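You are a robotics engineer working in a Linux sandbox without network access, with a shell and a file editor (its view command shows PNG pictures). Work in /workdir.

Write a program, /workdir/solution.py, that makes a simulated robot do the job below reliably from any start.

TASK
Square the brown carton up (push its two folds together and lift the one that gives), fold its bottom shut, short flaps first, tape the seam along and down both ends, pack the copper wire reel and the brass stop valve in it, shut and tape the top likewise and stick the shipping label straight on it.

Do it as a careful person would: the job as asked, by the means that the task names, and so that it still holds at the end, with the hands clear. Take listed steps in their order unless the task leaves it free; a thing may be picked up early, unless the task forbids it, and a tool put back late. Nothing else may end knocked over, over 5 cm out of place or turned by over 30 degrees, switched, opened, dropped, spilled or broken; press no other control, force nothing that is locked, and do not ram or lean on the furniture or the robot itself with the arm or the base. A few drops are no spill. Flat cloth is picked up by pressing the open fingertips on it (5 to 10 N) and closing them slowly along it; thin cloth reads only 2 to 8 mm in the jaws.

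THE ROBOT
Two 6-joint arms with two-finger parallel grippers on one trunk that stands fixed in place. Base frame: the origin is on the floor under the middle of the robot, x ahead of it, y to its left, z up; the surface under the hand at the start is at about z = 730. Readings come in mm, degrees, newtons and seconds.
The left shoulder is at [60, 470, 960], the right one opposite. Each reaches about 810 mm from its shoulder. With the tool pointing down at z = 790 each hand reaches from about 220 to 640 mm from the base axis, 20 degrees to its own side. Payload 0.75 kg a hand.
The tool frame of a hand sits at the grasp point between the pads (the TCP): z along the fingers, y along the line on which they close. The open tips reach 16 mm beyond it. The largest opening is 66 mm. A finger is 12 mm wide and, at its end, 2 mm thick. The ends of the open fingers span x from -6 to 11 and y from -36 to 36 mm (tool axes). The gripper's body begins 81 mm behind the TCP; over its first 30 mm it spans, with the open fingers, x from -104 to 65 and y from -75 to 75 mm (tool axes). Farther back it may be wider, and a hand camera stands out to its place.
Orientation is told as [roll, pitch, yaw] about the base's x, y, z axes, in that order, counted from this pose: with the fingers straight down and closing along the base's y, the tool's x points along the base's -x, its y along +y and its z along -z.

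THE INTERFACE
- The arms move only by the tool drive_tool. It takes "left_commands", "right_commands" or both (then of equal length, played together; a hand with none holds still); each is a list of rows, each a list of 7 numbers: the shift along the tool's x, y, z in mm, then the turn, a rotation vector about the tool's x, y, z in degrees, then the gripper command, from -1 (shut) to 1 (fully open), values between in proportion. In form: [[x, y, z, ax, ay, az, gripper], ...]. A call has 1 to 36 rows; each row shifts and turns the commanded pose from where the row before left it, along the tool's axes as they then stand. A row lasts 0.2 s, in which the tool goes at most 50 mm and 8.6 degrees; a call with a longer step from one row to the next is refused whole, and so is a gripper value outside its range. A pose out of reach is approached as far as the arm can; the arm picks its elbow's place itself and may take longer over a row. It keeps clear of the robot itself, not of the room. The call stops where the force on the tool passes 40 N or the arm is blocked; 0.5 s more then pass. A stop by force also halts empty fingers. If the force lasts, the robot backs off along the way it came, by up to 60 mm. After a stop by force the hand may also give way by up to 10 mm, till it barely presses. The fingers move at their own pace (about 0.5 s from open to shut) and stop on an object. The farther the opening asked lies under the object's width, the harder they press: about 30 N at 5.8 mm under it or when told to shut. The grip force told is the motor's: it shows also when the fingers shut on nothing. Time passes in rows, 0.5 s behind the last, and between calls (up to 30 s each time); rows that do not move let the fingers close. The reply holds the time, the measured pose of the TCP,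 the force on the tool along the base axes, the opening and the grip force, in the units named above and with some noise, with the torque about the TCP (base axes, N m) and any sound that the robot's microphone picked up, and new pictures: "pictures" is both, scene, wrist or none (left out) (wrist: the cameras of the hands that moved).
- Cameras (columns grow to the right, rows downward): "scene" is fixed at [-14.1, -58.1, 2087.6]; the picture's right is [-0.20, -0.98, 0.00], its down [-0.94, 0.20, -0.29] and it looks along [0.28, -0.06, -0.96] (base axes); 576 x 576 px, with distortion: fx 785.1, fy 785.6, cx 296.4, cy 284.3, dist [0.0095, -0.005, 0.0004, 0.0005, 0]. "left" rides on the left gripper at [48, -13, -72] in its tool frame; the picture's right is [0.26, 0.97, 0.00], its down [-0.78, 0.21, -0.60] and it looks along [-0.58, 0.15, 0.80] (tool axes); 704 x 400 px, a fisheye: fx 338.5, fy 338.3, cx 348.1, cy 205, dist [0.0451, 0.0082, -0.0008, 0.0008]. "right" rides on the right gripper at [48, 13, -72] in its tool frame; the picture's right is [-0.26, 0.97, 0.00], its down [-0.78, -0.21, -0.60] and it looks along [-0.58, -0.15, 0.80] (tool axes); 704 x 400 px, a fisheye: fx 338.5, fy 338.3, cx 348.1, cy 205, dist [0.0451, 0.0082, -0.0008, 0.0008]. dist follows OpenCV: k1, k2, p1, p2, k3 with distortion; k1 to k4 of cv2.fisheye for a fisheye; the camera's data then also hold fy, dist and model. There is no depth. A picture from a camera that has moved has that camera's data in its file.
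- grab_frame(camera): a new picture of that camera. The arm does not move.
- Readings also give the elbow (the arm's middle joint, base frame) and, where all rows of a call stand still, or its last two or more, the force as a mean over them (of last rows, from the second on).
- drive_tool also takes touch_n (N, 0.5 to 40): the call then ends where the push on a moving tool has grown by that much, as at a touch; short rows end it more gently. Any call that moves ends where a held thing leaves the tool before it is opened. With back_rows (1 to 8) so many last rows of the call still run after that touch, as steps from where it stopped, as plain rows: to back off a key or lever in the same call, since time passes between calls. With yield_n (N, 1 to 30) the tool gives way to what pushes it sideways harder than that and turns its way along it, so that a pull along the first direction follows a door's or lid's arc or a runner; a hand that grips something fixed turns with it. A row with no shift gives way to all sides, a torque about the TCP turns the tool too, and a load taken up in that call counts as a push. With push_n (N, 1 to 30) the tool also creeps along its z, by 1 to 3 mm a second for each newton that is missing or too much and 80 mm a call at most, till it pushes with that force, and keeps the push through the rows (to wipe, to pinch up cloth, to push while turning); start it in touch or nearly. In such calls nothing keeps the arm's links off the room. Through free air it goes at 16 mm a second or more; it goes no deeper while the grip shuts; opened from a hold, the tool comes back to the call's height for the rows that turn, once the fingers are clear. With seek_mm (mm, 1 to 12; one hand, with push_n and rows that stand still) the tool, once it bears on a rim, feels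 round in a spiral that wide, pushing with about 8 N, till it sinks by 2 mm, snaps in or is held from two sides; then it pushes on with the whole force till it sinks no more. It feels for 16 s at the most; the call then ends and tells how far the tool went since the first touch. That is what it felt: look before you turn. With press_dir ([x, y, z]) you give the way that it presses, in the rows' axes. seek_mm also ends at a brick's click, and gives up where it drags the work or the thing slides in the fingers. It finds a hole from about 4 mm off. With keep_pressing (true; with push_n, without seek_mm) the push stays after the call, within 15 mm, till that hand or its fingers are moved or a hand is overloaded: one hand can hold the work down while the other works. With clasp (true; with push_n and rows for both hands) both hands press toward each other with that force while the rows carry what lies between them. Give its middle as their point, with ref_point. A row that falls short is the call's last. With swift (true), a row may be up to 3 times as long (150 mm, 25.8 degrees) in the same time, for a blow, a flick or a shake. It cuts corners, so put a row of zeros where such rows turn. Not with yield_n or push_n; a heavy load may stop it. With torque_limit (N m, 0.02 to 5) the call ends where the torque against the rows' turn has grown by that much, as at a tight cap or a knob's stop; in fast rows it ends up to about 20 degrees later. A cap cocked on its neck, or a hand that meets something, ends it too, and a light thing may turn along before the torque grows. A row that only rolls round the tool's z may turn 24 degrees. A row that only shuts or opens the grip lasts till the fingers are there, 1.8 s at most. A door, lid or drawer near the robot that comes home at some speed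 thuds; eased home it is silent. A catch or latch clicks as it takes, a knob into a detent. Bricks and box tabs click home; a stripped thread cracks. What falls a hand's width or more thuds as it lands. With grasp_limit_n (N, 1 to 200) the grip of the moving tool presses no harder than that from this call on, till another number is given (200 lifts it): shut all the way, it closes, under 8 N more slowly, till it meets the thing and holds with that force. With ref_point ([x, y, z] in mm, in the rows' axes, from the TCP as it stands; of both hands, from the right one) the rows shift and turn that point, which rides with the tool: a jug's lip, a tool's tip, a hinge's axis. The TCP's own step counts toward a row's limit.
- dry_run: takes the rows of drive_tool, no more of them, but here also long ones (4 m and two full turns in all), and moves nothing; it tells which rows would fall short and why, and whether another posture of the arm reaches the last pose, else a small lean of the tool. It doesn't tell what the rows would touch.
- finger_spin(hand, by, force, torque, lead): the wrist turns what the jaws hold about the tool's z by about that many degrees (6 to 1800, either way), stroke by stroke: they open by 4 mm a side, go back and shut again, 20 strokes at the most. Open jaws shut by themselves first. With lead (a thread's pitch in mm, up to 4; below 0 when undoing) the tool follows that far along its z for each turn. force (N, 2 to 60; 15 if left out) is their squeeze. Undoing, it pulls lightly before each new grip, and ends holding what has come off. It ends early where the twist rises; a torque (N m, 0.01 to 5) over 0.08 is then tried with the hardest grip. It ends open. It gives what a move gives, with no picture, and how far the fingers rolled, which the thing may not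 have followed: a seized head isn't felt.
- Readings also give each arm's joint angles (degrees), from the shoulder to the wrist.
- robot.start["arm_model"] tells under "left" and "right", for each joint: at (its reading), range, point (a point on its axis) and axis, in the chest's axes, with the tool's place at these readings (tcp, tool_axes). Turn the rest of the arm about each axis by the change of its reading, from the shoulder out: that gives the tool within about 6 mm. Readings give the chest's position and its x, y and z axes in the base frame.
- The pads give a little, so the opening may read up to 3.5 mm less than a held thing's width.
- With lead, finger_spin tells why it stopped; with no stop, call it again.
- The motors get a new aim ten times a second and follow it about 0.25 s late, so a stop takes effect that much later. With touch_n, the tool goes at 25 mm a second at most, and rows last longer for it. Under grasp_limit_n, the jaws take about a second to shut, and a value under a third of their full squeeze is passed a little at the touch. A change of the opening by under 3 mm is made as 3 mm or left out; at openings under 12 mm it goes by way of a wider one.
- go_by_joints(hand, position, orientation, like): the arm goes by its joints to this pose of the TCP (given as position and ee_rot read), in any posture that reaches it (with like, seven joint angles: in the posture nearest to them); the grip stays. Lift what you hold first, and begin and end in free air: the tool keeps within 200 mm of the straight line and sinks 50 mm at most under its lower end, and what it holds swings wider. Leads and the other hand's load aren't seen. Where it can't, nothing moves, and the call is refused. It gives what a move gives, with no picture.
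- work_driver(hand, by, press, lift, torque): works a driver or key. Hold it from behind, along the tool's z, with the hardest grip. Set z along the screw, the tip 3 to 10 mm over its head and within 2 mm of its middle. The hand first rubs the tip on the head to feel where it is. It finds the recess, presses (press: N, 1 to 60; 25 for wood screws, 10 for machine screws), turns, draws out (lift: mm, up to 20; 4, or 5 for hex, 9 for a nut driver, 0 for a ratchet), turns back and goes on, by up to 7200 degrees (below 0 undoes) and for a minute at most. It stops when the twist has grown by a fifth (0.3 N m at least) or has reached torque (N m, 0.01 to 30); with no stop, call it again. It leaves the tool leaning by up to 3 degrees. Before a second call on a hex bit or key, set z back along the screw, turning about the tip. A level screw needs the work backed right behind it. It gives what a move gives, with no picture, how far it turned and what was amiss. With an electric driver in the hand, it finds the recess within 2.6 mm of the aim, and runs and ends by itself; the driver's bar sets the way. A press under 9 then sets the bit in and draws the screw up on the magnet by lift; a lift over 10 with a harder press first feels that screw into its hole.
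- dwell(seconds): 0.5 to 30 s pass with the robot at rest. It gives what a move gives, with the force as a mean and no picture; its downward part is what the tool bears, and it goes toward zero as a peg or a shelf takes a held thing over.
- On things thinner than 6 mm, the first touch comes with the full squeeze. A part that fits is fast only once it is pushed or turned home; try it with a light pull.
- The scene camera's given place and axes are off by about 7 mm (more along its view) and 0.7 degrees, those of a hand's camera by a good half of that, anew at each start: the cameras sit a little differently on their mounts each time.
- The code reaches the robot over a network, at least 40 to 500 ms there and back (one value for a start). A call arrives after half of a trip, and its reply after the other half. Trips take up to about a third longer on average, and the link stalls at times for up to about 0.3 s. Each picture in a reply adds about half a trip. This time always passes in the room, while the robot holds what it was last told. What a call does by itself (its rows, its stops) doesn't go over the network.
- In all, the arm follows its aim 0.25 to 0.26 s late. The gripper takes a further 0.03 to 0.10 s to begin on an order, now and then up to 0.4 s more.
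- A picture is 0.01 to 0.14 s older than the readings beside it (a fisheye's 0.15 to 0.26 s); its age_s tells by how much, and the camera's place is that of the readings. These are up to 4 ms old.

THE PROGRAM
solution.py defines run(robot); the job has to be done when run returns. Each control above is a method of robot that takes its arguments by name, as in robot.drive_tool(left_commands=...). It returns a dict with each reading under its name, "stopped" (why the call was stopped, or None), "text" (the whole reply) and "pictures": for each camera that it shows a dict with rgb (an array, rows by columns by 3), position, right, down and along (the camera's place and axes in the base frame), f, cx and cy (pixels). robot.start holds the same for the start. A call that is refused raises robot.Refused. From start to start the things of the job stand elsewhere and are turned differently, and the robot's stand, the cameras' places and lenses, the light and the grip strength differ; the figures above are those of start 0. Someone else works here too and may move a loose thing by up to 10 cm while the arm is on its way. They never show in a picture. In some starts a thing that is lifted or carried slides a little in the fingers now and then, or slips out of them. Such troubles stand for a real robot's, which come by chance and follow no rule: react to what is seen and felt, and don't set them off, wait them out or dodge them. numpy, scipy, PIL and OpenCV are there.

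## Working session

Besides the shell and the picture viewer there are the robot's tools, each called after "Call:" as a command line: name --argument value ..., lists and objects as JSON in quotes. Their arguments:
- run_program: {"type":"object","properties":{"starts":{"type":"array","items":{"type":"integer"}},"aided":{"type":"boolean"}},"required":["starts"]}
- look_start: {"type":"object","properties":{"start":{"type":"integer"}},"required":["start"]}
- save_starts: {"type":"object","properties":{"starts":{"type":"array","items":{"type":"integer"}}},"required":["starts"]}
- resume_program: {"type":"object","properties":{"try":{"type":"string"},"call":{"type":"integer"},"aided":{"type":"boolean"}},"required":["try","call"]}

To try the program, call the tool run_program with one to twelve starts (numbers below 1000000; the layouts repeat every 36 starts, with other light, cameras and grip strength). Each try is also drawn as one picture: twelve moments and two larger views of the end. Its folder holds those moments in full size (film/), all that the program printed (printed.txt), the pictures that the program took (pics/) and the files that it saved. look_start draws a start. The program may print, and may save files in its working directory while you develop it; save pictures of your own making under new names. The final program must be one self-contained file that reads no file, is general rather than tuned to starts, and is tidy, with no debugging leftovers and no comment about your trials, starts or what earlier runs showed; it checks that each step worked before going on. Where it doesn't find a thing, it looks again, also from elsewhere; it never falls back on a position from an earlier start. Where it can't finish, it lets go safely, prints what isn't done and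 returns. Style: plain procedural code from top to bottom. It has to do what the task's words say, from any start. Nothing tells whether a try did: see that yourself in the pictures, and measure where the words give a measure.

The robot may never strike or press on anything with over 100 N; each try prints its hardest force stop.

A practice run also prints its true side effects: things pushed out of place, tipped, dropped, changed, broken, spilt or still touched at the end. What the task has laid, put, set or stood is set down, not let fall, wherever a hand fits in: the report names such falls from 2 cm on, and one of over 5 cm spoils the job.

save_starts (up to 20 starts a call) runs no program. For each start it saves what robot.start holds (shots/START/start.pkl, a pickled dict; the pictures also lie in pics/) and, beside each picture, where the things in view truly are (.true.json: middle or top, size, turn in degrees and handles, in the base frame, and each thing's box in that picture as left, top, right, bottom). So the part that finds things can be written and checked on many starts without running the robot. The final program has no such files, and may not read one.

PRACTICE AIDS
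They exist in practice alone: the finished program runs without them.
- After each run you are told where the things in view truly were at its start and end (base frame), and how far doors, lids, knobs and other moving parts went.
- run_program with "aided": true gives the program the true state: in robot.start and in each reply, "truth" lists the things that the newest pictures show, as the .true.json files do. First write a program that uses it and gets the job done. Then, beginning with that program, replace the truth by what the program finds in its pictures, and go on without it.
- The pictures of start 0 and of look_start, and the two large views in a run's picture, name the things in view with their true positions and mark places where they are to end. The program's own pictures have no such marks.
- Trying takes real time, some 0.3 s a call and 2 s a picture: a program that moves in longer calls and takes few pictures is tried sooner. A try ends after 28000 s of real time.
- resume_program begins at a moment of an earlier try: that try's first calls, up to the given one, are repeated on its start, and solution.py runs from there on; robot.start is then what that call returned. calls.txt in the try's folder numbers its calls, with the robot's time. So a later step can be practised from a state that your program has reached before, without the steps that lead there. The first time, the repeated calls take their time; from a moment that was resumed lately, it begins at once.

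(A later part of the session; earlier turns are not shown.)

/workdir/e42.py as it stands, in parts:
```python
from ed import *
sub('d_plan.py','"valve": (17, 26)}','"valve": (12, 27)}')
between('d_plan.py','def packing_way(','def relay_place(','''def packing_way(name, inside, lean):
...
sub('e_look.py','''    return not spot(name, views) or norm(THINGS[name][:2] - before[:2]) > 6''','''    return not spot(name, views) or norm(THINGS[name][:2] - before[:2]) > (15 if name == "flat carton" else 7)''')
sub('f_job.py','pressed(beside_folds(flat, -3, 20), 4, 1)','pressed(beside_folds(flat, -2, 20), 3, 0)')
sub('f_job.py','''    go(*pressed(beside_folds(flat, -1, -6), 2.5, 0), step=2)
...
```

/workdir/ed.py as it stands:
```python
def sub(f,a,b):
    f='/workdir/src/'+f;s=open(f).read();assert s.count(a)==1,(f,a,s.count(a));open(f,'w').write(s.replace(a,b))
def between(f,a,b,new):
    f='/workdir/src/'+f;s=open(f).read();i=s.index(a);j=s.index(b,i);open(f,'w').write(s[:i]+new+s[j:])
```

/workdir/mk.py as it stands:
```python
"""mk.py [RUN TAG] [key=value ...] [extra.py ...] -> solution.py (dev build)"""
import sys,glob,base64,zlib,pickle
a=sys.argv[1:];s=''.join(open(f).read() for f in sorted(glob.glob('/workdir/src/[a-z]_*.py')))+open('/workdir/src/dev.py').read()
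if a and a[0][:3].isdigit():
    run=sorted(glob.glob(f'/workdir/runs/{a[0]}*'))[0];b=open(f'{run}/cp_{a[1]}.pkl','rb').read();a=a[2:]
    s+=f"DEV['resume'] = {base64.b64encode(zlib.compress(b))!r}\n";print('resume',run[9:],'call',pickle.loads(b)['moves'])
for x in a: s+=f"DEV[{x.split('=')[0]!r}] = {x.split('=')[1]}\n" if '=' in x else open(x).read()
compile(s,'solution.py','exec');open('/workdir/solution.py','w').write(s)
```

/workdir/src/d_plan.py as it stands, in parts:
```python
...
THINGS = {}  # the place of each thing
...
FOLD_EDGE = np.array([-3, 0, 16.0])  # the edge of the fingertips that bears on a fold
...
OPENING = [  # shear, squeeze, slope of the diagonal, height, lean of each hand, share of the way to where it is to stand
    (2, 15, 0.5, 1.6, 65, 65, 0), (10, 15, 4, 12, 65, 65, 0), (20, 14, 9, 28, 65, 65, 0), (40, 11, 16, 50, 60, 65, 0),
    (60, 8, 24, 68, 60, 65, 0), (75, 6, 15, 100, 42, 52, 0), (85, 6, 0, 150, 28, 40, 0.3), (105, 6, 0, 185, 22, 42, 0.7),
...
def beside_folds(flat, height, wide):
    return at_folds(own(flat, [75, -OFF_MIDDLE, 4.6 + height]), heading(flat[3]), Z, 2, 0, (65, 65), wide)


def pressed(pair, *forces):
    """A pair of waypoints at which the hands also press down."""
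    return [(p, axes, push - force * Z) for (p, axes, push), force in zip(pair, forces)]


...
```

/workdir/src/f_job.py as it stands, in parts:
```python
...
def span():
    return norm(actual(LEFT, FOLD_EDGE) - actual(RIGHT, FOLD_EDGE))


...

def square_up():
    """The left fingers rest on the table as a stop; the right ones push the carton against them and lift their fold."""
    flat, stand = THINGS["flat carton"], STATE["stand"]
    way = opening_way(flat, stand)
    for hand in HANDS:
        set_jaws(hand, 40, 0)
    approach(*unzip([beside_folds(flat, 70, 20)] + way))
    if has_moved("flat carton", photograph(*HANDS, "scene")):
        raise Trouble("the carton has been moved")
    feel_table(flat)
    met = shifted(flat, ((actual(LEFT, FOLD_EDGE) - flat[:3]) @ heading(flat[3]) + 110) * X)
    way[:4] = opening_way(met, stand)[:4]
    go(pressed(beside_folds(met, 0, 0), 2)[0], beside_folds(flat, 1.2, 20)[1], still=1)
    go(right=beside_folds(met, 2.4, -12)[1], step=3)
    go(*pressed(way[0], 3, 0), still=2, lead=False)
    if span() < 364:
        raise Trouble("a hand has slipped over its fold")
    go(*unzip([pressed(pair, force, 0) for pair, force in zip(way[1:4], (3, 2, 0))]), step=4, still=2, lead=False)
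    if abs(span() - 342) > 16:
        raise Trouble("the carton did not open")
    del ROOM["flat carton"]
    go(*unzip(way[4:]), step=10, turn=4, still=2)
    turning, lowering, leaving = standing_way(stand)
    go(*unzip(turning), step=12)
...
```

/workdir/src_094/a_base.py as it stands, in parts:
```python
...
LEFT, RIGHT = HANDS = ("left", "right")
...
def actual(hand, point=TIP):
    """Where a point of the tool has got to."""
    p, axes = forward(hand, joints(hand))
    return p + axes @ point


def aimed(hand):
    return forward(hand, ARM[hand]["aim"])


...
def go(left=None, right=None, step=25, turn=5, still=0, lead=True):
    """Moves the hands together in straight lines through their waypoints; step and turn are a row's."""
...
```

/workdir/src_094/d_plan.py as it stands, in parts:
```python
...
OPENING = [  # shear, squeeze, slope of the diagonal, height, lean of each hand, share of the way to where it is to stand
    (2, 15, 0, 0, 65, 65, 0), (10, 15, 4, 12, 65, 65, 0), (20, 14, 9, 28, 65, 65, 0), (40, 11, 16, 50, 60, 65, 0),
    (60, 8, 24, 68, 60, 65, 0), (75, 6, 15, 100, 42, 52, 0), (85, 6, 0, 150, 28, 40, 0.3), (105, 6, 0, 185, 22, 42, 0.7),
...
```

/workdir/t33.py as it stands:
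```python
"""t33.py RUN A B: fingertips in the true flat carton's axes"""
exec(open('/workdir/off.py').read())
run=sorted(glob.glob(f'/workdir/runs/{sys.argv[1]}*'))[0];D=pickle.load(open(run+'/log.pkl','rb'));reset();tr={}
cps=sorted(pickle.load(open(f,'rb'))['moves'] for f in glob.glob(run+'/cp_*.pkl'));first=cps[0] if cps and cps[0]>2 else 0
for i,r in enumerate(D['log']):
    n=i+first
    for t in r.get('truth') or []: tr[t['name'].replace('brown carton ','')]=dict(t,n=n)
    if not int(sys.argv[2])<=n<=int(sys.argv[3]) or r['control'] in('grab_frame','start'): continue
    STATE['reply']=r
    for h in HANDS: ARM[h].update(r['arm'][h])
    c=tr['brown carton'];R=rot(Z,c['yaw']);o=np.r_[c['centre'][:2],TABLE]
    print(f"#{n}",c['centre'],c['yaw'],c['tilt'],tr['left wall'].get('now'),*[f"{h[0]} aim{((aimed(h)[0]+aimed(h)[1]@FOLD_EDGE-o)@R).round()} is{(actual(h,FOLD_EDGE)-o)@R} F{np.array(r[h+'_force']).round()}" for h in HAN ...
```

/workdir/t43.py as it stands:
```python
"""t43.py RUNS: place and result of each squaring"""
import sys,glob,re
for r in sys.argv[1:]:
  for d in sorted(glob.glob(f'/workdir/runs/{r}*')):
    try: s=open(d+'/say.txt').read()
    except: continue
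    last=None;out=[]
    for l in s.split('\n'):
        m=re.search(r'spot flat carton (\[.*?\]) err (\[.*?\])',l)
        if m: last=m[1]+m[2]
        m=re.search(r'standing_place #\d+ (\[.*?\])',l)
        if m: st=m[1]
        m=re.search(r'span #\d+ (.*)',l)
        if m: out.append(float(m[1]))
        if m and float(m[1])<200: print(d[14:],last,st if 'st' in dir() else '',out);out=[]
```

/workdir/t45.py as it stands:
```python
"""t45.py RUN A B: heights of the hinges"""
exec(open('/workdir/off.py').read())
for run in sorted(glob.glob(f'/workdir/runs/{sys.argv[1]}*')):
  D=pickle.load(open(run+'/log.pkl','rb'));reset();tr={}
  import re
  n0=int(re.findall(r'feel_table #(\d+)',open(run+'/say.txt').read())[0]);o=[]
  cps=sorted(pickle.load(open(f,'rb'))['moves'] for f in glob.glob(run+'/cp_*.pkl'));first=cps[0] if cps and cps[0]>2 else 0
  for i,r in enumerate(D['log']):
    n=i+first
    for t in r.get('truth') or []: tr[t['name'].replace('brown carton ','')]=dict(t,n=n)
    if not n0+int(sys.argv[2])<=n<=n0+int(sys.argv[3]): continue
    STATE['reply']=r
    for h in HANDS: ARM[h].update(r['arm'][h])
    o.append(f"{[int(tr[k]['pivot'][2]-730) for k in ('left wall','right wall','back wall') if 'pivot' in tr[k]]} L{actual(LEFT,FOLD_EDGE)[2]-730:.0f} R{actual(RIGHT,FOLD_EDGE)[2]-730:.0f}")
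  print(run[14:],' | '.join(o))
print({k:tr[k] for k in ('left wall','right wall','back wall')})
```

```bash
cd /workdir && grep -H "square_up" runs/0[6-9]*/say.txt | grep -v "^runs/09[678]" | cut -c6-190; python3 t33.py 094_start6 70 82 | cut -c1-200;  python3 t33.py 093_start6 78 81 | cut -c1-200
```

```text
093_start6/say.txt:!! the carton has slipped from between the hands [('erect', 1860), ('square_up', 1548)]
093_start6/say.txt:!! a hand has slipped over its fold [('erect', 1860), ('square_up', 1538)]
093_start6/say.txt:!! the carton has slipped from between the hands [('erect', 1860), ('square_up', 1548)]
093_start6/say.txt:!! a hand has slipped over its fold [('erect', 1860), ('square_up', 1538)]
094_start6/say.txt:!! a move was cut short (stopped in row 7 (right hand): the force on the tool passed its limit at 40 N (the readi [('erect', 1877), ('square_up', 1552), ('go', 281)]
095_start12/say.txt:!! a move was cut short (stopped in row 6 (right hand): the force on the tool passed its limit at 40 N (the readi [('erect', 1889), ('square_up', 1563), ('go', 281)]
095_start12/say.txt:!! a move was cut short (stopped in row 6 (right hand): the force on the tool passed its limit at 40 N (the readi [('erect', 1889), ('square_up', 1563), ('go', 281)]
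095_start12/say.txt:!! a move was cut short (stopped in row 7 (left hand): the force on the tool passed its limit at 40 N (the readin [('erect', 1889), ('square_up', 1563), ('go', 281)]
095_start12/say.txt:!! a move was cut short (stopped in row 7 (right hand): the force on the tool passed its limit at 41 N (the readi [('erect', 1889), ('square_up', 1563), ('go', 281)]
095_start12/say.txt:!! a move was cut short (stopped in row 5 (right hand): the force on the tool passed its limit at 40 N (the readi [('erect', 1889), ('square_up', 1563), ('go', 281)]
095_start9/say.txt:!! a move was cut short (stopped in row 4 (left hand): the force on the tool passed its limit at 40 N (the readin [('erect', 1889), ('square_up', 1563), ('go', 281)]
095_start9/say.txt:!! a move was cut short (stopped in row 4 (left hand): the force on the tool passed its limit at 40 N (the readin [('erect', 1889), ('square_up', 1563), ('go', 281)]
#70 [383.0, -147.0, 732.0] -99.0 0 2.0 l aim[-106.  -20.    4.] is[-114.   -13.1    5.2] F[ 1.  0. -1.] r aim[258. -21.   4.] is[269.5 -18.8   5.6] F[1. 0. 1.] 
#71 [383.0, -147.0, 732.0] -99.0 0 2.0 l aim[-113.  -13.    5.] is[-113.3  -12.5    5.5] F[ 3. -2. -1.] r aim[258. -21.   4.] is[269.7 -19.1   5.6] F[-1.  0. -0.] 
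#72 [383.0, -147.0, 732.0] -99.0 0 2.0 l aim[-119.  -13.   70.] is[-119.   -12.3   69.3] F[ 0.  0. -4.] r aim[270. -19.   6.] is[269.7 -19.2   5.7] F[-0.  0. -1.] 
#73 [383.0, -147.0, 732.0] -99.0 0 2.0 l aim[-119.  -13.   70.] is[-118.5  -11.8   71.1] F[ 1. -1. -3.] r aim[275. -19.  70.] is[275.6 -19.1  71.3] F[ 2. -0. -4.] 
#74 [383.0, -147.0, 732.0] -99.0 0 2.0 l aim[-615.  -76.  353.] is[-615.3  -75.8  354.1] F[6. 0. 2.] r aim[319.  76. 349.] is[317.4  74.9 349. ] F[ 1.  0. -4.] 
#75 [383.0, -147.0, 732.0] -99.0 0 2.0 l aim[-335.  -26.  319.] is[-335.7  -26.3  317.8] F[ 5. -2. -1.] r aim[ 37.  38. 315.] is[ 37.9  37.9 314.9] F[ 6.  2. -0.] 
#78 [383.0, -147.0, 732.0] -99.0 0 2.0 l aim[-340.   60.  201.] is[-340.6   60.3  201. ] F[-8.  3. -2.] r aim[ 16. 120. 196.] is[ 16.8 120.2 195.9] F[-8. -3. -0.] 
#81 [383.0, -147.0, 732.0] -99.0 0 2.0 l aim[-413.  -10.  236.] is[-414.1  -10.4  235.6] F[ 6. -6.  0.] r aim[107.  76. 231.] is[106.1  75.6 231.7] F[ 4.  6. -0.] 
#78 [392.0, -147.0, 732.0] -100.0 0 2.0 l aim[-119.  -23.   19.] is[-120.3  -23.4   21.1] F[-2.  3.  2.] r aim[271. -24.  19.] is[271.7 -29.2  17.1] F[-4. -1.  3.] 
#79 [392.0, -147.0, 732.0] -100.0 0 2.0 l aim[-119.  -23.    2.] is[-122.   -23.8    2.7] F[-6.  9.  9.] r aim[271. -24.   2.] is[271.8 -24.5   3. ] F[-9. -3. 21.] 
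#80 [396.0, -144.0, 732.0] -100.0 0 2.0 l aim[-102.  -26.    5.] is[-106.2  -22.8    7.2] F[-6. 10.  4.] r aim[262. -27.   5.] is[262.9 -25.3   5.5] F[-2. -2.  1.] 
#81 [396.0, -143.0, 732.0] -100.0 0 2.0 l aim[-104.  -26.    4.] is[-99.9 -22.7  10.6] F[ 3. 13.  6.] r aim[266. -27.   4.] is[262.1 -24.2   6.3] F[ -3. -15.   1.] 
```

```bash
cd /workdir && cat > x.py <<'EOF'
from ed import *
between('f_job.py','    go(pressed(beside_folds(met, 0, 0), 2)[0]','    if span() < 364','''    go(right=beside_folds(flat, 2, 20)[1], still=1)
    go(right=beside_folds(met, 1.5, -12)[1], step=3)
    go(right=[beside_folds(met, height, 5)[1] for height in (1.5, -1)], step=3, still=1)
    go(*pressed(way[0], 3, 1), still=2, lead=False)
''')
sub('d_plan.py','(2, 15, 0.5, 1.6, 65, 65, 0), (10,','(2, 15, 0, 0, 65, 65, 0), (10,')
sub('f_job.py','''"""The left fingers rest on the table as a stop; the right ones push the carton against them and lift their fold."""''',
'''"""The left fingers rest on the table as a stop. The right ones push the carton against them, come down on the table too,
    so that they take their fold from low down, and lift it."""''')
EOF
python3 x.py; python3 mk.py stop=2 most=0
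```

```text
(no output)
```

Call:
run_program --starts '[13,15,17,12,9]' --aided true

```text
start 13: the program ran to its end; ended at 165 s after 62 calls; force stops 0; side effects: none; picture: runs/099_start13/film.png
truly, at the start (base frame, mm): brown carton middle [408.0, -43.0, 732.0], turned -94.0 degrees; copper wire reel middle [331.0, 189.0, 749.0], turned -27.0 degrees; brown carton inside top [363.0, -40.0, 808.0], turned -94.0 degrees; brass stop valve middle [443.0, 182.0, 750.0], turned -67.0 degrees; shipping label middle [548.0, 258.0, 805.0], turned -122.0 degrees; brown carton front bottom flap middle [319.0, -37.0, 732.0], turned to 0.0 degrees (shut 90.0, open 0.0); brown carton left bottom flap middle [326.0, -2.0, 738.0], turned to 0.0 degrees (shut 90.0, open 0.0); terminal block middle [407.0, 383.0, 748.0], turned -90.0 degrees; brown carton back bottom flap middle [308.0, -186.0, 741.0], turned to 0.0 degrees (shut 90.0, open 0.0); label feeder middle [570.0, 245.0, 767.0], turned -122.0 degrees; brown carton left wall middle [410.0, -8.0, 738.0], turned to 2.0 degrees (shut 90.0, open 0.0); brown carton back wall middle [396.0, -193.0, 741.0], turned to 178.0 degrees (shut 90.0, open 0.0); shaft cap middle [469.0, 425.0, 746.0], turned -90.0 degrees; terminal cover middle [531.0, 386.0, 751.0], turned -90.0 degrees; thumb nut middle [407.0, 480.0, 747.0], turned 90.0 degrees; brown carton left top flap middle [495.0, -15.0, 738.0], turned to 0.0 degrees (shut 90.0, open 0.0)
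truly, at the end (base frame, mm): brown carton middle [350.0, -57.0, 856.0], turned -154.0 degrees; copper wire reel middle [331.0, 189.0, 749.0], turned -27.0 degrees; brown carton inside top [383.0, -126.0, 901.0], turned -154.0 degrees; brass stop valve middle [443.0, 182.0, 750.0], turned -67.0 degrees; shipping label middle [548.0, 258.0, 805.0], turned -122.0 degrees; brown carton front bottom flap middle [350.0, -57.0, 945.0], turned to 0.2 degrees (shut 90.0, open 0.0); brown carton right bottom flap middle [294.0, -168.0, 941.0], turned to 0.0 degrees (shut 90.0, open 0.0); brown carton back bottom flap middle [439.0, -182.0, 945.0], turned to 0.0 degrees (shut 90.0, open 0.0); brown carton left bottom flap middle [495.0, -71.0, 941.0], turned to 0.0 degrees (shut 90.0, open 0.0); brown carton right wall middle [294.0, -169.0, 856.0], turned to 100.1 degrees (shut 90.0, open 0.0); brown carton back wall middle [439.0, -182.0, 856.0], turned to 79.9 degrees (shut 90.0, open 0.0); brown carton left wall middle [495.0, -71.0, 856.0], turned to 100.1 degrees (shut 90.0, open 0.0); brown carton right top flap middle [294.0, -168.0, 772.0], turned to -0.0 degrees (shut 90.0, open 0.0); brown carton front top flap middle [350.0, -57.0, 768.0], turned to 0.1 degrees (shut 90.0, open 0.0); brown carton back top flap middle [439.0, -182.0, 768.0], turned to 0.1 degrees (shut 90.0, open 0.0); brown carton left top flap middle [495.0, -71.0, 772.0], turned to 0.0 degrees (shut 90.0, open 0.0)
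truly, parts that move: brown carton front bottom flap turns from 90 (shut) to 0 (open) degrees: 0 at the start, 0 to 0.2 on the way, 0.2 at the end; brown carton left bottom flap turns from 90 (shut) to 0 (open) degrees: 0 at the start, 0 to 0 on the way, 0 at the end; brown carton back bottom flap turns from 90 (shut) to 0 (open) degrees: 0 at the start, 0 to 0 on the way, 0 at the end; brown carton left wall turns from 90 (shut) to 0 (open) degrees: 2 at the start, 2 to 135 on the way, 100.1 at the end; brown carton back wall turns from 90 (shut) to 0 (open) degrees: 178 at the start, 45 to 178 on the way, 79.9 at the end; brown carton left top flap turns from 90 (shut) to 0 (open) degrees: 0 at the start, 0 to 0 on the way, 0 at the end; brown carton back top flap turns from 90 (shut) to 0 (open) degrees: 0 at the start, 0 to 0.1 on the way, 0.1 at the end; brown carton front top flap turns from 90 (shut) to 0 (open) degrees: 0 at the start, 0 to 0.1 on the way, 0.1 at the end

start 15: the program ran to its end; ended at 247 s after 90 calls; force stops 0; side effects: none; picture: runs/099_start15/film.png
truly, at the start (base frame, mm): copper wire reel middle [297.0, 229.0, 749.0], turned 164.0 degrees; brown carton inside top [451.0, -60.0, 808.0], turned -90.0 degrees; brass stop valve middle [330.0, 86.0, 750.0], turned -7.0 degrees; shipping label middle [555.0, 148.0, 805.0], turned -78.0 degrees; brown carton back bottom flap middle [407.0, -210.0, 741.0], turned to 0.0 degrees (shut 90.0, open 0.0); brown carton front bottom flap middle [407.0, -60.0, 732.0], turned to 0.0 degrees (shut 90.0, open 0.0); brown carton left bottom flap middle [411.0, -25.0, 738.0], turned to 0.0 degrees (shut 90.0, open 0.0); brown carton back wall middle [495.0,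 -210.0, 741.0], turned to 178.0 degrees (shut 90.0, open 0.0); brown carton left wall middle [496.0, -25.0, 738.0], turned to 2.0 degrees (shut 90.0, open 0.0); terminal block middle [357.0, 333.0, 748.0], turned -90.0 degrees; brown carton back top flap middle [584.0, -210.0, 741.0], turned to 0.0 degrees (shut 90.0, open 0.0); brown carton front top flap middle [585.0, -60.0, 732.0], turned to 0.0 degrees (shut 90.0, open 0.0); brown carton left top flap middle [581.0, -25.0, 738.0], turned to 0.0 degrees (shut 90.0, open 0.0); terminal cover middle [481.0, 336.0, 751.0], turned -90.0 degrees; shaft cap middle [419.0, 375.0, 746.0], turned -90.0 degrees; label feeder middle [580.0, 154.0, 767.0], turned -78.0 degrees
truly, at the end (base frame, mm): brown carton middle [332.0, -67.0, 856.0], turned -154.0 degrees; copper wire reel middle [297.0, 229.0, 749.0], turned 164.0 degrees; brown carton inside top [365.0, -136.0, 901.0], turned -154.0 degrees; brass stop valve middle [330.0, 86.0, 750.0], turned -7.0 degrees; shipping label middle [555.0, 148.0, 805.0], turned -78.0 degrees; brown carton front bottom flap middle [332.0, -67.0, 945.0], turned to 0.3 degrees (shut 90.0, open 0.0); brown carton right bottom flap middle [275.0, -179.0, 941.0], turned to 0.1 degrees (shut 90.0, open 0.0); brown carton back bottom flap middle [420.0, -193.0, 945.0], turned to 0.0 degrees (shut 90.0, open 0.0); brown carton left bottom flap middle [476.0, -81.0, 941.0], turned to 0.1 degrees (shut 90.0, open 0.0); brown carton right wall middle [275.0, -179.0, 856.0], turned to 99.5 degrees (shut 90.0, open 0.0); brown carton back wall middle [420.0, -193.0, 856.0], turned to 80.5 degrees (shut 90.0, open 0.0); brown carton left wall middle [476.0, -81.0, 856.0], turned to 99.5 degrees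 (shut 90.0, open 0.0); brown carton right top flap middle [275.0, -179.0, 772.0], turned to -0.0 degrees (shut 90.0, open 0.0); brown carton front top flap middle [332.0, -67.0, 768.0], turned to 0.0 degrees (shut 90.0, open 0.0); brown carton back top flap middle [420.0, -193.0, 768.0], turned to 0.1 degrees (shut 90.0, open 0.0); brown carton left top flap middle [476.0, -81.0, 772.0], turned to 0.0 degrees (shut 90.0, open 0.0)
truly, parts that move: brown carton back bottom flap turns from 90 (shut) to 0 (open) degrees: 0 at the start, 0 to 0 on the way, 0 at the end; brown carton front bottom flap turns from 90 (shut) to 0 (open) degrees: 0 at the start, 0 to 0.3 on the way, 0.3 at the end; brown carton left bottom flap turns from 90 (shut) to 0 (open) degrees: 0 at the start, 0 to 0.1 on the way, 0.1 at the end; brown carton back wall turns from 90 (shut) to 0 (open) degrees: 178 at the start, 45 to 178 on the way, 80.5 at the end; brown carton left wall turns from 90 (shut) to 0 (open) degrees: 2 at the start, 2 to 135 on the way, 99.5 at the end; brown carton back top flap turns from 90 (shut) to 0 (open) degrees: 0 at the start, 0 to 0.1 on the way, 0.1 at the end; brown carton front top flap turns from 90 (shut) to 0 (open) degrees: 0 at the start, 0 to 0 on the way, 0 at the end; brown carton left top flap turns from 90 (shut) to 0 (open) degrees: 0 at the start, 0 to 0 on the way, 0 at the end

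start 17: the program ran to its end; ended at 150 s after 66 calls; force stops 0; side effects: carton is still touched; carton right is still touched; carton left is still touched; picture: runs/099_start17/film.png
truly, at the start (base frame, mm): brown carton middle [470.0, -80.0, 732.0], turned -90.0 degrees; copper wire reel middle [327.0, 241.0, 749.0], turned -43.0 degrees; brown carton inside top [425.0, -80.0, 808.0], turned -90.0 degrees; brass stop valve middle [321.0, 79.0, 750.0], turned 32.0 degrees; shipping label middle [565.0, 155.0, 805.0], turned -90.0 degrees; brown carton front bottom flap middle [381.0, -80.0, 732.0], turned to 0.0 degrees (shut 90.0, open 0.0); brown carton left bottom flap middle [385.0, -45.0, 738.0], turned to 0.0 degrees (shut 90.0, open 0.0); brown carton back bottom flap middle [381.0, -230.0, 741.0], turned to 0.0 degrees (shut 90.0, open 0.0); brown carton left wall middle [470.0, -45.0, 738.0], turned to 2.0 degrees (shut 90.0, open 0.0); brown carton back wall middle [470.0, -230.0, 741.0], turned to 178.0 degrees (shut 90.0, open 0.0); terminal block middle [407.0, 333.0, 748.0], turned -90.0 degrees; brown carton left top flap middle [555.0, -45.0, 738.0], turned to 0.0 degrees (shut 90.0, open 0.0); brown carton front top flap middle [559.0, -80.0, 732.0], turned to 0.0 degrees (shut 90.0, open 0.0); shaft cap middle [469.0, 375.0, 746.0], turned -90.0 degrees; terminal cover middle [531.0, 336.0, 751.0], turned -90.0 degrees; label feeder middle [591.0, 155.0, 767.0], turned -90.0 degrees
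truly, at the end (base frame, mm): brown carton middle [425.0, -109.0, 762.0], turned -104.0 degrees; copper wire reel middle [327.0, 241.0, 749.0], turned -43.0 degrees; brown carton inside top [386.0, -82.0, 837.0], turned -104.0 degrees; brass stop valve middle [321.0, 79.0, 750.0], turned 32.0 degrees; shipping label middle [565.0, 155.0, 805.0], turned -90.0 degrees; brown carton right wall middle [383.0, -284.0, 807.0], turned to 2.1 degrees (shut 90.0, open 0.0); brown carton left wall middle [433.0, -75.0, 760.0], turned to 2.0 degrees (shut 90.0, open 0.0); brown carton right bottom flap middle [300.0, -264.0, 807.0], turned to 0.0 degrees (shut 90.0, open 0.0); brown carton left bottom flap middle [350.0, -55.0, 760.0], turned to 0.0 degrees (shut 90.0, open 0.0); brown carton back wall middle [391.0, -249.0, 805.0], turned to 177.9 degrees (shut 90.0, open 0.0); brown carton right top flap middle [465.0, -304.0, 807.0], turned to -0.0 degrees (shut 90.0, open 0.0); brown carton left top flap middle [516.0, -94.0, 760.0], turned to 0.0 degrees (shut 90.0, open 0.0); brown carton back bottom flap middle [305.0, -228.0, 806.0], turned to 0.0 degrees (shut 90.0, open 0.0); brown carton front bottom flap middle [338.0, -88.0, 762.0], turned to 0.1 degrees (shut 90.0, open 0.0); brown carton back top flap middle [477.0, -270.0, 805.0], turned to 0.0 degrees (shut 90.0, open 0.0); brown carton front top flap middle [511.0, -130.0, 761.0], turned to 0.0 degrees (shut 90.0, open 0.0)
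truly, parts that move: brown carton front bottom flap turns from 90 (shut) to 0 (open) degrees: 0 at the start, 0 to 0.1 on the way, 0.1 at the end; brown carton left bottom flap turns from 90 (shut) to 0 (open) degrees: 0 at the start, 0 to 0 on the way, 0 at the end; brown carton back bottom flap turns from 90 (shut) to 0 (open) degrees: 0 at the start, 0 to 0 on the way, 0 at the end; brown carton left wall turns from 90 (shut) to 0 (open) degrees: 2 at the start, 2 to 2 on the way, 2 at the end; brown carton back wall turns from 90 (shut) to 0 (open) degrees: 178 at the start, 177.9 to 178 on the way, 177.9 at the end; brown carton left top flap turns from 90 (shut) to 0 (open) degrees: 0 at the start, 0 to 0 on the way, 0 at the end; brown carton front top flap turns from 90 (shut) to 0 (open) degrees: 0 at the start, 0 to 0 on the way, 0 at the end; brown carton back top flap turns from 90 (shut) to 0 (open) degrees: 0 at the start, 0 to 0 on the way, 0 at the end

start 12: the program ran to its end; ended at 185 s after 68 calls; force stops 0; side effects: none; picture: runs/099_start12/film.png
truly, at the start (base frame, mm): brown carton middle [352.0, -12.0, 732.0], turned -73.0 degrees; copper wire reel middle [316.0, 343.0, 749.0], turned -80.0 degrees; brown carton inside top [310.0, -25.0, 808.0], turned -73.0 degrees; brass stop valve middle [311.0, 241.0, 750.0], turned -148.0 degrees; shipping label middle [479.0, 286.0, 805.0], turned -121.0 degrees; brown carton front bottom flap middle [267.0, -38.0, 732.0], turned to 0.0 degrees (shut 90.0, open 0.0); brown carton left bottom flap middle [261.0, -3.0, 738.0], turned to 0.0 degrees (shut 90.0, open 0.0); brown carton left wall middle [342.0, 22.0, 738.0], turned to 2.0 degrees (shut 90.0,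 open 0.0); brown carton back bottom flap middle [310.0, -181.0, 741.0], turned to 0.0 degrees (shut 90.0, open 0.0); brown carton back wall middle [396.0, -156.0, 741.0], turned to 178.0 degrees (shut 90.0, open 0.0); brown carton left top flap middle [424.0, 46.0, 738.0], turned to 0.0 degrees (shut 90.0, open 0.0); brown carton front top flap middle [437.0, 13.0, 732.0], turned to 0.0 degrees (shut 90.0, open 0.0); brown carton back top flap middle [481.0, -130.0, 741.0], turned to 0.0 degrees (shut 90.0, open 0.0); label feeder middle [501.0, 272.0, 767.0], turned -121.0 degrees; terminal block middle [357.0, 433.0, 748.0], turned -90.0 degrees; red tape gun middle [437.0, -321.0, 759.0], turned -3.0 degrees
truly, at the end (base frame, mm): brown carton middle [537.0, 20.0, 856.0], turned -141.0 degrees; copper wire reel middle [316.0, 343.0, 749.0], turned -80.0 degrees; brown carton inside top [585.0, -39.0, 901.0], turned -141.0 degrees; brass stop valve middle [311.0, 241.0, 750.0], turned -148.0 degrees; shipping label middle [479.0, 286.0, 805.0], turned -121.0 degrees; brown carton right bottom flap middle [445.0, -124.0, 941.0], turned to 0.3 degrees (shut 90.0, open 0.0); brown carton right wall middle [445.0, -125.0, 856.0], turned to 46.8 degrees (shut 90.0, open 0.0); brown carton back bottom flap middle [528.0, -132.0, 945.0], turned to -0.2 degrees (shut 90.0, open 0.0); brown carton front bottom flap middle [538.0, 20.0, 945.0], turned to 0.2 degrees (shut 90.0, open 0.0); brown carton back wall middle [528.0, -132.0, 856.0], turned to 133.2 degrees (shut 90.0, open 0.0); brown carton right top flap middle [445.0, -124.0, 772.0], turned to -0.0 degrees (shut 90.0, open 0.0); brown carton left bottom flap middle [621.0, 13.0, 941.0], turned to -0.4 degrees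 (shut 90.0, open 0.0); red tape gun middle [437.0, -321.0, 759.0], turned -3.0 degrees; brown carton back top flap middle [528.0, -131.0, 768.0], turned to 1.5 degrees (shut 90.0, open 0.0); brown carton front top flap middle [537.0, 21.0, 768.0], turned to -0.5 degrees (shut 90.0, open 0.0); brown carton left wall middle [621.0, 13.0, 856.0], turned to 46.8 degrees (shut 90.0, open 0.0)
truly, parts that move: brown carton front bottom flap turns from 90 (shut) to 0 (open) degrees: 0 at the start, 0 to 0.2 on the way, 0.2 at the end; brown carton left bottom flap turns from 90 (shut) to 0 (open) degrees: 0 at the start, -0.4 to 0 on the way, -0.4 at the end; brown carton left wall turns from 90 (shut) to 0 (open) degrees: 2 at the start, 2 to 59.7 on the way, 46.8 at the end; brown carton back bottom flap turns from 90 (shut) to 0 (open) degrees: 0 at the start, -0.2 to 0 on the way, -0.2 at the end; brown carton back wall turns from 90 (shut) to 0 (open) degrees: 178 at the start, 120.3 to 178 on the way, 133.2 at the end; brown carton left top flap turns from 90 (shut) to 0 (open) degrees: 0 at the start, 0 to 0 on the way, 0 at the end; brown carton front top flap turns from 90 (shut) to 0 (open) degrees: 0 at the start, -0.5 to 0.1 on the way, -0.5 at the end; brown carton back top flap turns from 90 (shut) to 0 (open) degrees: 0 at the start, 0 to 1.5 on the way, 1.5 at the end

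start 9: the program ran to its end; ended at 168 s after 80 calls; force stops 0; side effects: carton is still touched; carton left is still touched; carton right is still touched; carton back is still touched; picture: runs/099_start9/film.png
truly, at the start (base frame, mm): copper wire reel middle [426.0, 228.0, 749.0], turned 5.0 degrees; brown carton inside top [391.0, -46.0, 808.0], turned -102.0 degrees; brass stop valve middle [396.0, 148.0, 750.0], turned -146.0 degrees; shipping label middle [581.0, 180.0, 805.0], turned -71.0 degrees; brown carton front bottom flap middle [347.0, -36.0, 732.0], turned to 0.0 degrees (shut 90.0, open 0.0); brown carton left bottom flap middle [359.0, -3.0, 738.0], turned to 0.0 degrees (shut 90.0, open 0.0); brown carton back bottom flap middle [315.0, -182.0, 741.0], turned to 0.0 degrees (shut 90.0, open 0.0); brown carton left wall middle [442.0, -21.0, 738.0], turned to 2.0 degrees (shut 90.0, open 0.0); brown carton back wall middle [402.0, -202.0, 741.0], turned to 178.0 degrees (shut 90.0, open 0.0); brown carton left top flap middle [525.0, -39.0, 738.0], turned to 0.0 degrees (shut 90.0, open 0.0); brown carton front top flap middle [521.0, -74.0, 732.0], turned to 0.0 degrees (shut 90.0, open 0.0); brown carton back top flap middle [489.0, -221.0, 741.0], turned to 0.0 degrees (shut 90.0, open 0.0); terminal block middle [407.0, 383.0, 748.0], turned -90.0 degrees; label feeder middle [605.0, 189.0, 767.0], turned -71.0 degrees; terminal cover middle [531.0, 386.0, 751.0], turned -90.0 degrees; shaft cap middle [469.0, 425.0, 746.0], turned -90.0 degrees
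truly, at the end (base frame, mm): brown carton middle [435.0, -130.0, 939.0], turned -96.0 degrees; copper wire reel middle [426.0, 228.0, 749.0], turned 5.0 degrees; brass stop valve middle [396.0, 148.0, 750.0], turned -146.0 degrees; shipping label middle [581.0, 180.0, 805.0], turned -71.0 degrees; brown carton right wall middle [421.0, -274.0, 1006.0], turned to 65.0 degrees (shut 90.0, open 0.0); brown carton left wall middle [446.0, -52.0, 1011.0], turned to 65.0 degrees (shut 90.0, open 0.0); brown carton right bottom flap middle [336.0, -264.0, 1008.0], turned to -0.0 degrees (shut 90.0, open 0.0); brown carton right top flap middle [505.0, -283.0, 1004.0], turned to -0.0 degrees (shut 90.0, open 0.0); brown carton left bottom flap middle [361.0, -42.0, 1013.0], turned to 0.0 degrees (shut 90.0, open 0.0); brown carton left top flap middle [530.0, -61.0, 1009.0], turned to 0.0 degrees (shut 90.0, open 0.0); brown carton back wall middle [431.0, -195.0, 1078.0], turned to 115.0 degrees (shut 90.0, open 0.0); brown carton front bottom flap middle [347.0, -120.0, 941.0], turned to 0.2 degrees (shut 90.0, open 0.0); brown carton back bottom flap middle [343.0, -185.0, 1080.0], turned to 0.0 degrees (shut 90.0, open 0.0); brown carton front top flap middle [524.0, -140.0, 937.0], turned to 0.1 degrees (shut 90.0, open 0.0); brown carton back top flap middle [519.0, -205.0, 1076.0], turned to 0.0 degrees (shut 90.0, open 0.0); red tape gun middle [498.0, -417.0, 759.0], turned 12.0 degrees
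truly, parts that move: brown carton front bottom flap turns from 90 (shut) to 0 (open) degrees: 0 at the start, 0 to 0.3 on the way, 0.2 at the end; brown carton left bottom flap turns from 90 (shut) to 0 (open) degrees: 0 at the start, 0 to 0 on the way, 0 at the end; brown carton back bottom flap turns from 90 (shut) to 0 (open) degrees: 0 at the start, 0 to 0 on the way, 0 at the end; brown carton left wall turns from 90 (shut) to 0 (open) degrees: 2 at the start, 2 to 65.9 on the way, 65 at the end; brown carton back wall turns from 90 (shut) to 0 (open) degrees: 178 at the start, 114.1 to 178 on the way, 115 at the end; brown carton left top flap turns from 90 (shut) to 0 (open) degrees: 0 at the start, 0 to 0 on the way, 0 at the end; brown carton front top flap turns from 90 (shut) to 0 (open) degrees: 0 at the start, 0 to 0.1 on the way, 0.1 at the end; brown carton back top flap turns from 90 (shut) to 0 (open) degrees: 0 at the start, 0 to 0 on the way, 0 at the end
```

```bash
cd /workdir; python3 t45.py 099 1 5 | head -5; python3 t43.py 099; grep -h "!!\|ERR" runs/099*/say.txt | cut -c1-200; for s in 15 12; do n=$(grep -o "feel_table #[0-9]*" runs/099_start$s/say.txt | head -1 | cut -d'#' -f2); python3 t33.py 099_start$s $n $((n+5)) | cut -c1-200; done
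```

```text
099_start12 [9, 3, 9] L5 R7 | [11, 4, 5] L5 R5 | [11, 3, 4] L5 R5 | [11, 4, 5] L5 R5 | [109, 3, 95] L11 R95
099_start13 [9, 3, 9] L5 R7 | [10, 3, 6] L5 R6 | [9, 3, 9] L5 R5 | [10, 3, 8] L5 R5 | [106, 4, 96] L13 R95
099_start15 [9, 3, 9] L5 R8 | [10, 3, 8] L5 R7 | [9, 3, 9] L5 R5 | [10, 4, 8] L5 R5 | [112, 3, 98] L17 R97
099_start17 [9, 3, 9] L5 R7 | [10, 3, 8] L5 R7 | [9, 3, 9] L5 R5 | [11, 5, 10] L5 R5 | [48, 59, 99] L9 R93
099_start9 [9, 3, 9] L5 R9 | [10, 3, 8] L5 R8 | [9, 3, 9] L5 R5 | [11, 5, 10] L5 R5 | [116, 4, 105] L15 R97
099_start12 [370.  15. -94.][-1.7, -1.2, -0.1] [ 395. -125.   25.] [369.4, 347.8, 122.5]
099_start13 [411. -45. -95.][3.1, -2.0, -1.0] [ 395. -125.   25.] [368.8, 347.1, 162.6]
099_start15 [ 419. -131. -104.][4.3, 1.6, 0.2] [ 380. -125.   25.] [369.2, 345.2, 162.7]
!! the carton has slipped from between the hands [('erect', 1914), ('square_up', 1601)]
ERR KeyboardInterrupt() [('accomplish', 1967), ('print', 2084)]
!! the carton did not open [('erect', 1914), ('square_up', 1594)]
ERR KeyboardInterrupt() [('accomplish', 1967), ('print', 2084)]
!! a move was cut short (stopped in row 34 (right hand): the arm was blocked (hand on something outside); the com [('erect', 1914), ('square_up', 1596), ('go', 281)]
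ERR KeyboardInterrupt() [('accomplish', 1967), ('print', 2084)]
#75 [415.0, -133.0, 732.0] -104.0 0 2.0 l aim[-124.  -15.   -5.] is[-123.2  -10.9    4.5] F[-3.  5. 10.] r aim[266. -12.   1.] is[266.3 -10.8   3.2] F[-7. -2. 13.] 
#76 [415.0, -133.0, 732.0] -104.0 0 2.0 l aim[-124.  -15.   -5.] is[-123.2  -10.9    4.8] F[-6.  8. 11.] r aim[266. -12.   7.] is[265.5 -10.7   8. ] F[ 1.  1. -5.] 
#77 [420.0, -121.0, 733.0] -104.0 0 2.0 l aim[-111.  -17.   -5.] is[-112.5  -10.3    5. ] F[-3.  5.  8.] r aim[254. -14.   6.] is[257.  -11.5   7.3] F[-3. -5.  6.] 
#78 [418.0, -122.0, 732.0] -104.0 0 2.0 l aim[-112.  -15.   -5.] is[-112.5   -9.1    4.8] F[-3.  4.  6.] r aim[261. -13.   4.] is[262.3 -12.6   4.8] F[-1. -2.  8.] 
#79 [418.0, -123.0, 733.0] -104.0 0 2.0 l aim[-113.  -15.    4.] is[-112.    -9.9    5.2] F[8. 9. 4.] r aim[257. -13.   4.] is[257.2 -14.4   5.1] F[ -5. -15.   2.] 
#80 [416.0, -141.0, 738.0] -104.0 3 42.6 l aim[-114.  -18.    6.] is[-111.9   -9.1   16.7] F[ 1. 13.  1.] r aim[222. -16. 102.] is[223.5 -16.8  97.5] F[ -3. -12.   2.] 
#59 [372.0, 16.0, 732.0] -94.0 0 2.0 l aim[-119.  -18.    3.] is[-120.7  -18.1    4.7] F[-7.  9. 13.] r aim[271. -18.   3.] is[270.8 -18.6   4.9] F[-8. -7. 18.] 
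#60 [372.0, 16.0, 732.0] -94.0 0 2.0 l aim[-119.  -18.    3.] is[-120.5  -17.6    4.7] F[-8. 11. 17.] r aim[271. -18.   7.] is[271.2 -18.7   6.5] F[ 0.  1. -5.] 
#61 [374.0, 28.0, 735.0] -94.0 2 2.0 l aim[-107.  -19.    3.] is[-108.4  -17.3    4.7] F[-5.  7. 11.] r aim[255. -20.   6.] is[261.5 -16.1   5. ] F[-4. -8.  4.] 
#62 [375.0, 28.0, 735.0] -94.0 2 2.0 l aim[-107.  -20.    3.] is[-108.3  -18.     4.7] F[-5.  5. 10.] r aim[264. -21.   4.] is[262.6 -20.7   5.1] F[1. 0. 4.] 
#63 [375.0, 27.0, 735.0] -94.0 2 2.0 l aim[-109.  -20.    4.] is[-108.7  -17.8    4.6] F[-2. 18.  8.] r aim[261. -21.   4.] is[260.7 -20.5   4.9] F[ -4. -17.   7.] 
#64 [374.0, 10.0, 738.0] -95.0 3 41.1 l aim[-109.  -23.    6.] is[-107.4  -17.8   10.8] F[ 1. 12.  1.] r aim[227. -17. 102.] is[230.1 -15.2  95. ] F[ -0. -12.   2.] 
```

```bash
cd /workdir && cat > x.py <<'EOF'
from ed import *
between('f_job.py','    go(right=beside_folds(flat, 2, 20)[1], still=1)','    if span() < 364','''    push_level(beside_folds(flat, 1.8, 20)[1], beside_folds(met, 3, -2)[1])
    go(pressed(way[0], 3)[0], (*aimed(RIGHT), way[0][1][2]), still=2, lead=False)
''')
between('f_job.py','def square_up():','    flat, stand = THINGS','''def push_level(start, end):
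    """Moves the right fingers from one pose to another bit by bit, making good what they stray."""
    miss = np.zeros(3)
    for p in np.linspace(start[0], end[0], 8)[[0, 0, *range(8)]]:
        go(right=(p + miss, end[1]), step=3)
        miss += 0.6 * (p + end[1] @ FOLD_EDGE - actual(RIGHT, FOLD_EDGE))


def square_up():
    """The left fingers rest on the table as a stop; the right ones push the carton against them and lift their fold."""
''')
EOF
python3 x.py; python3 mk.py stop=2 most=0
```

```text
(no output)
```

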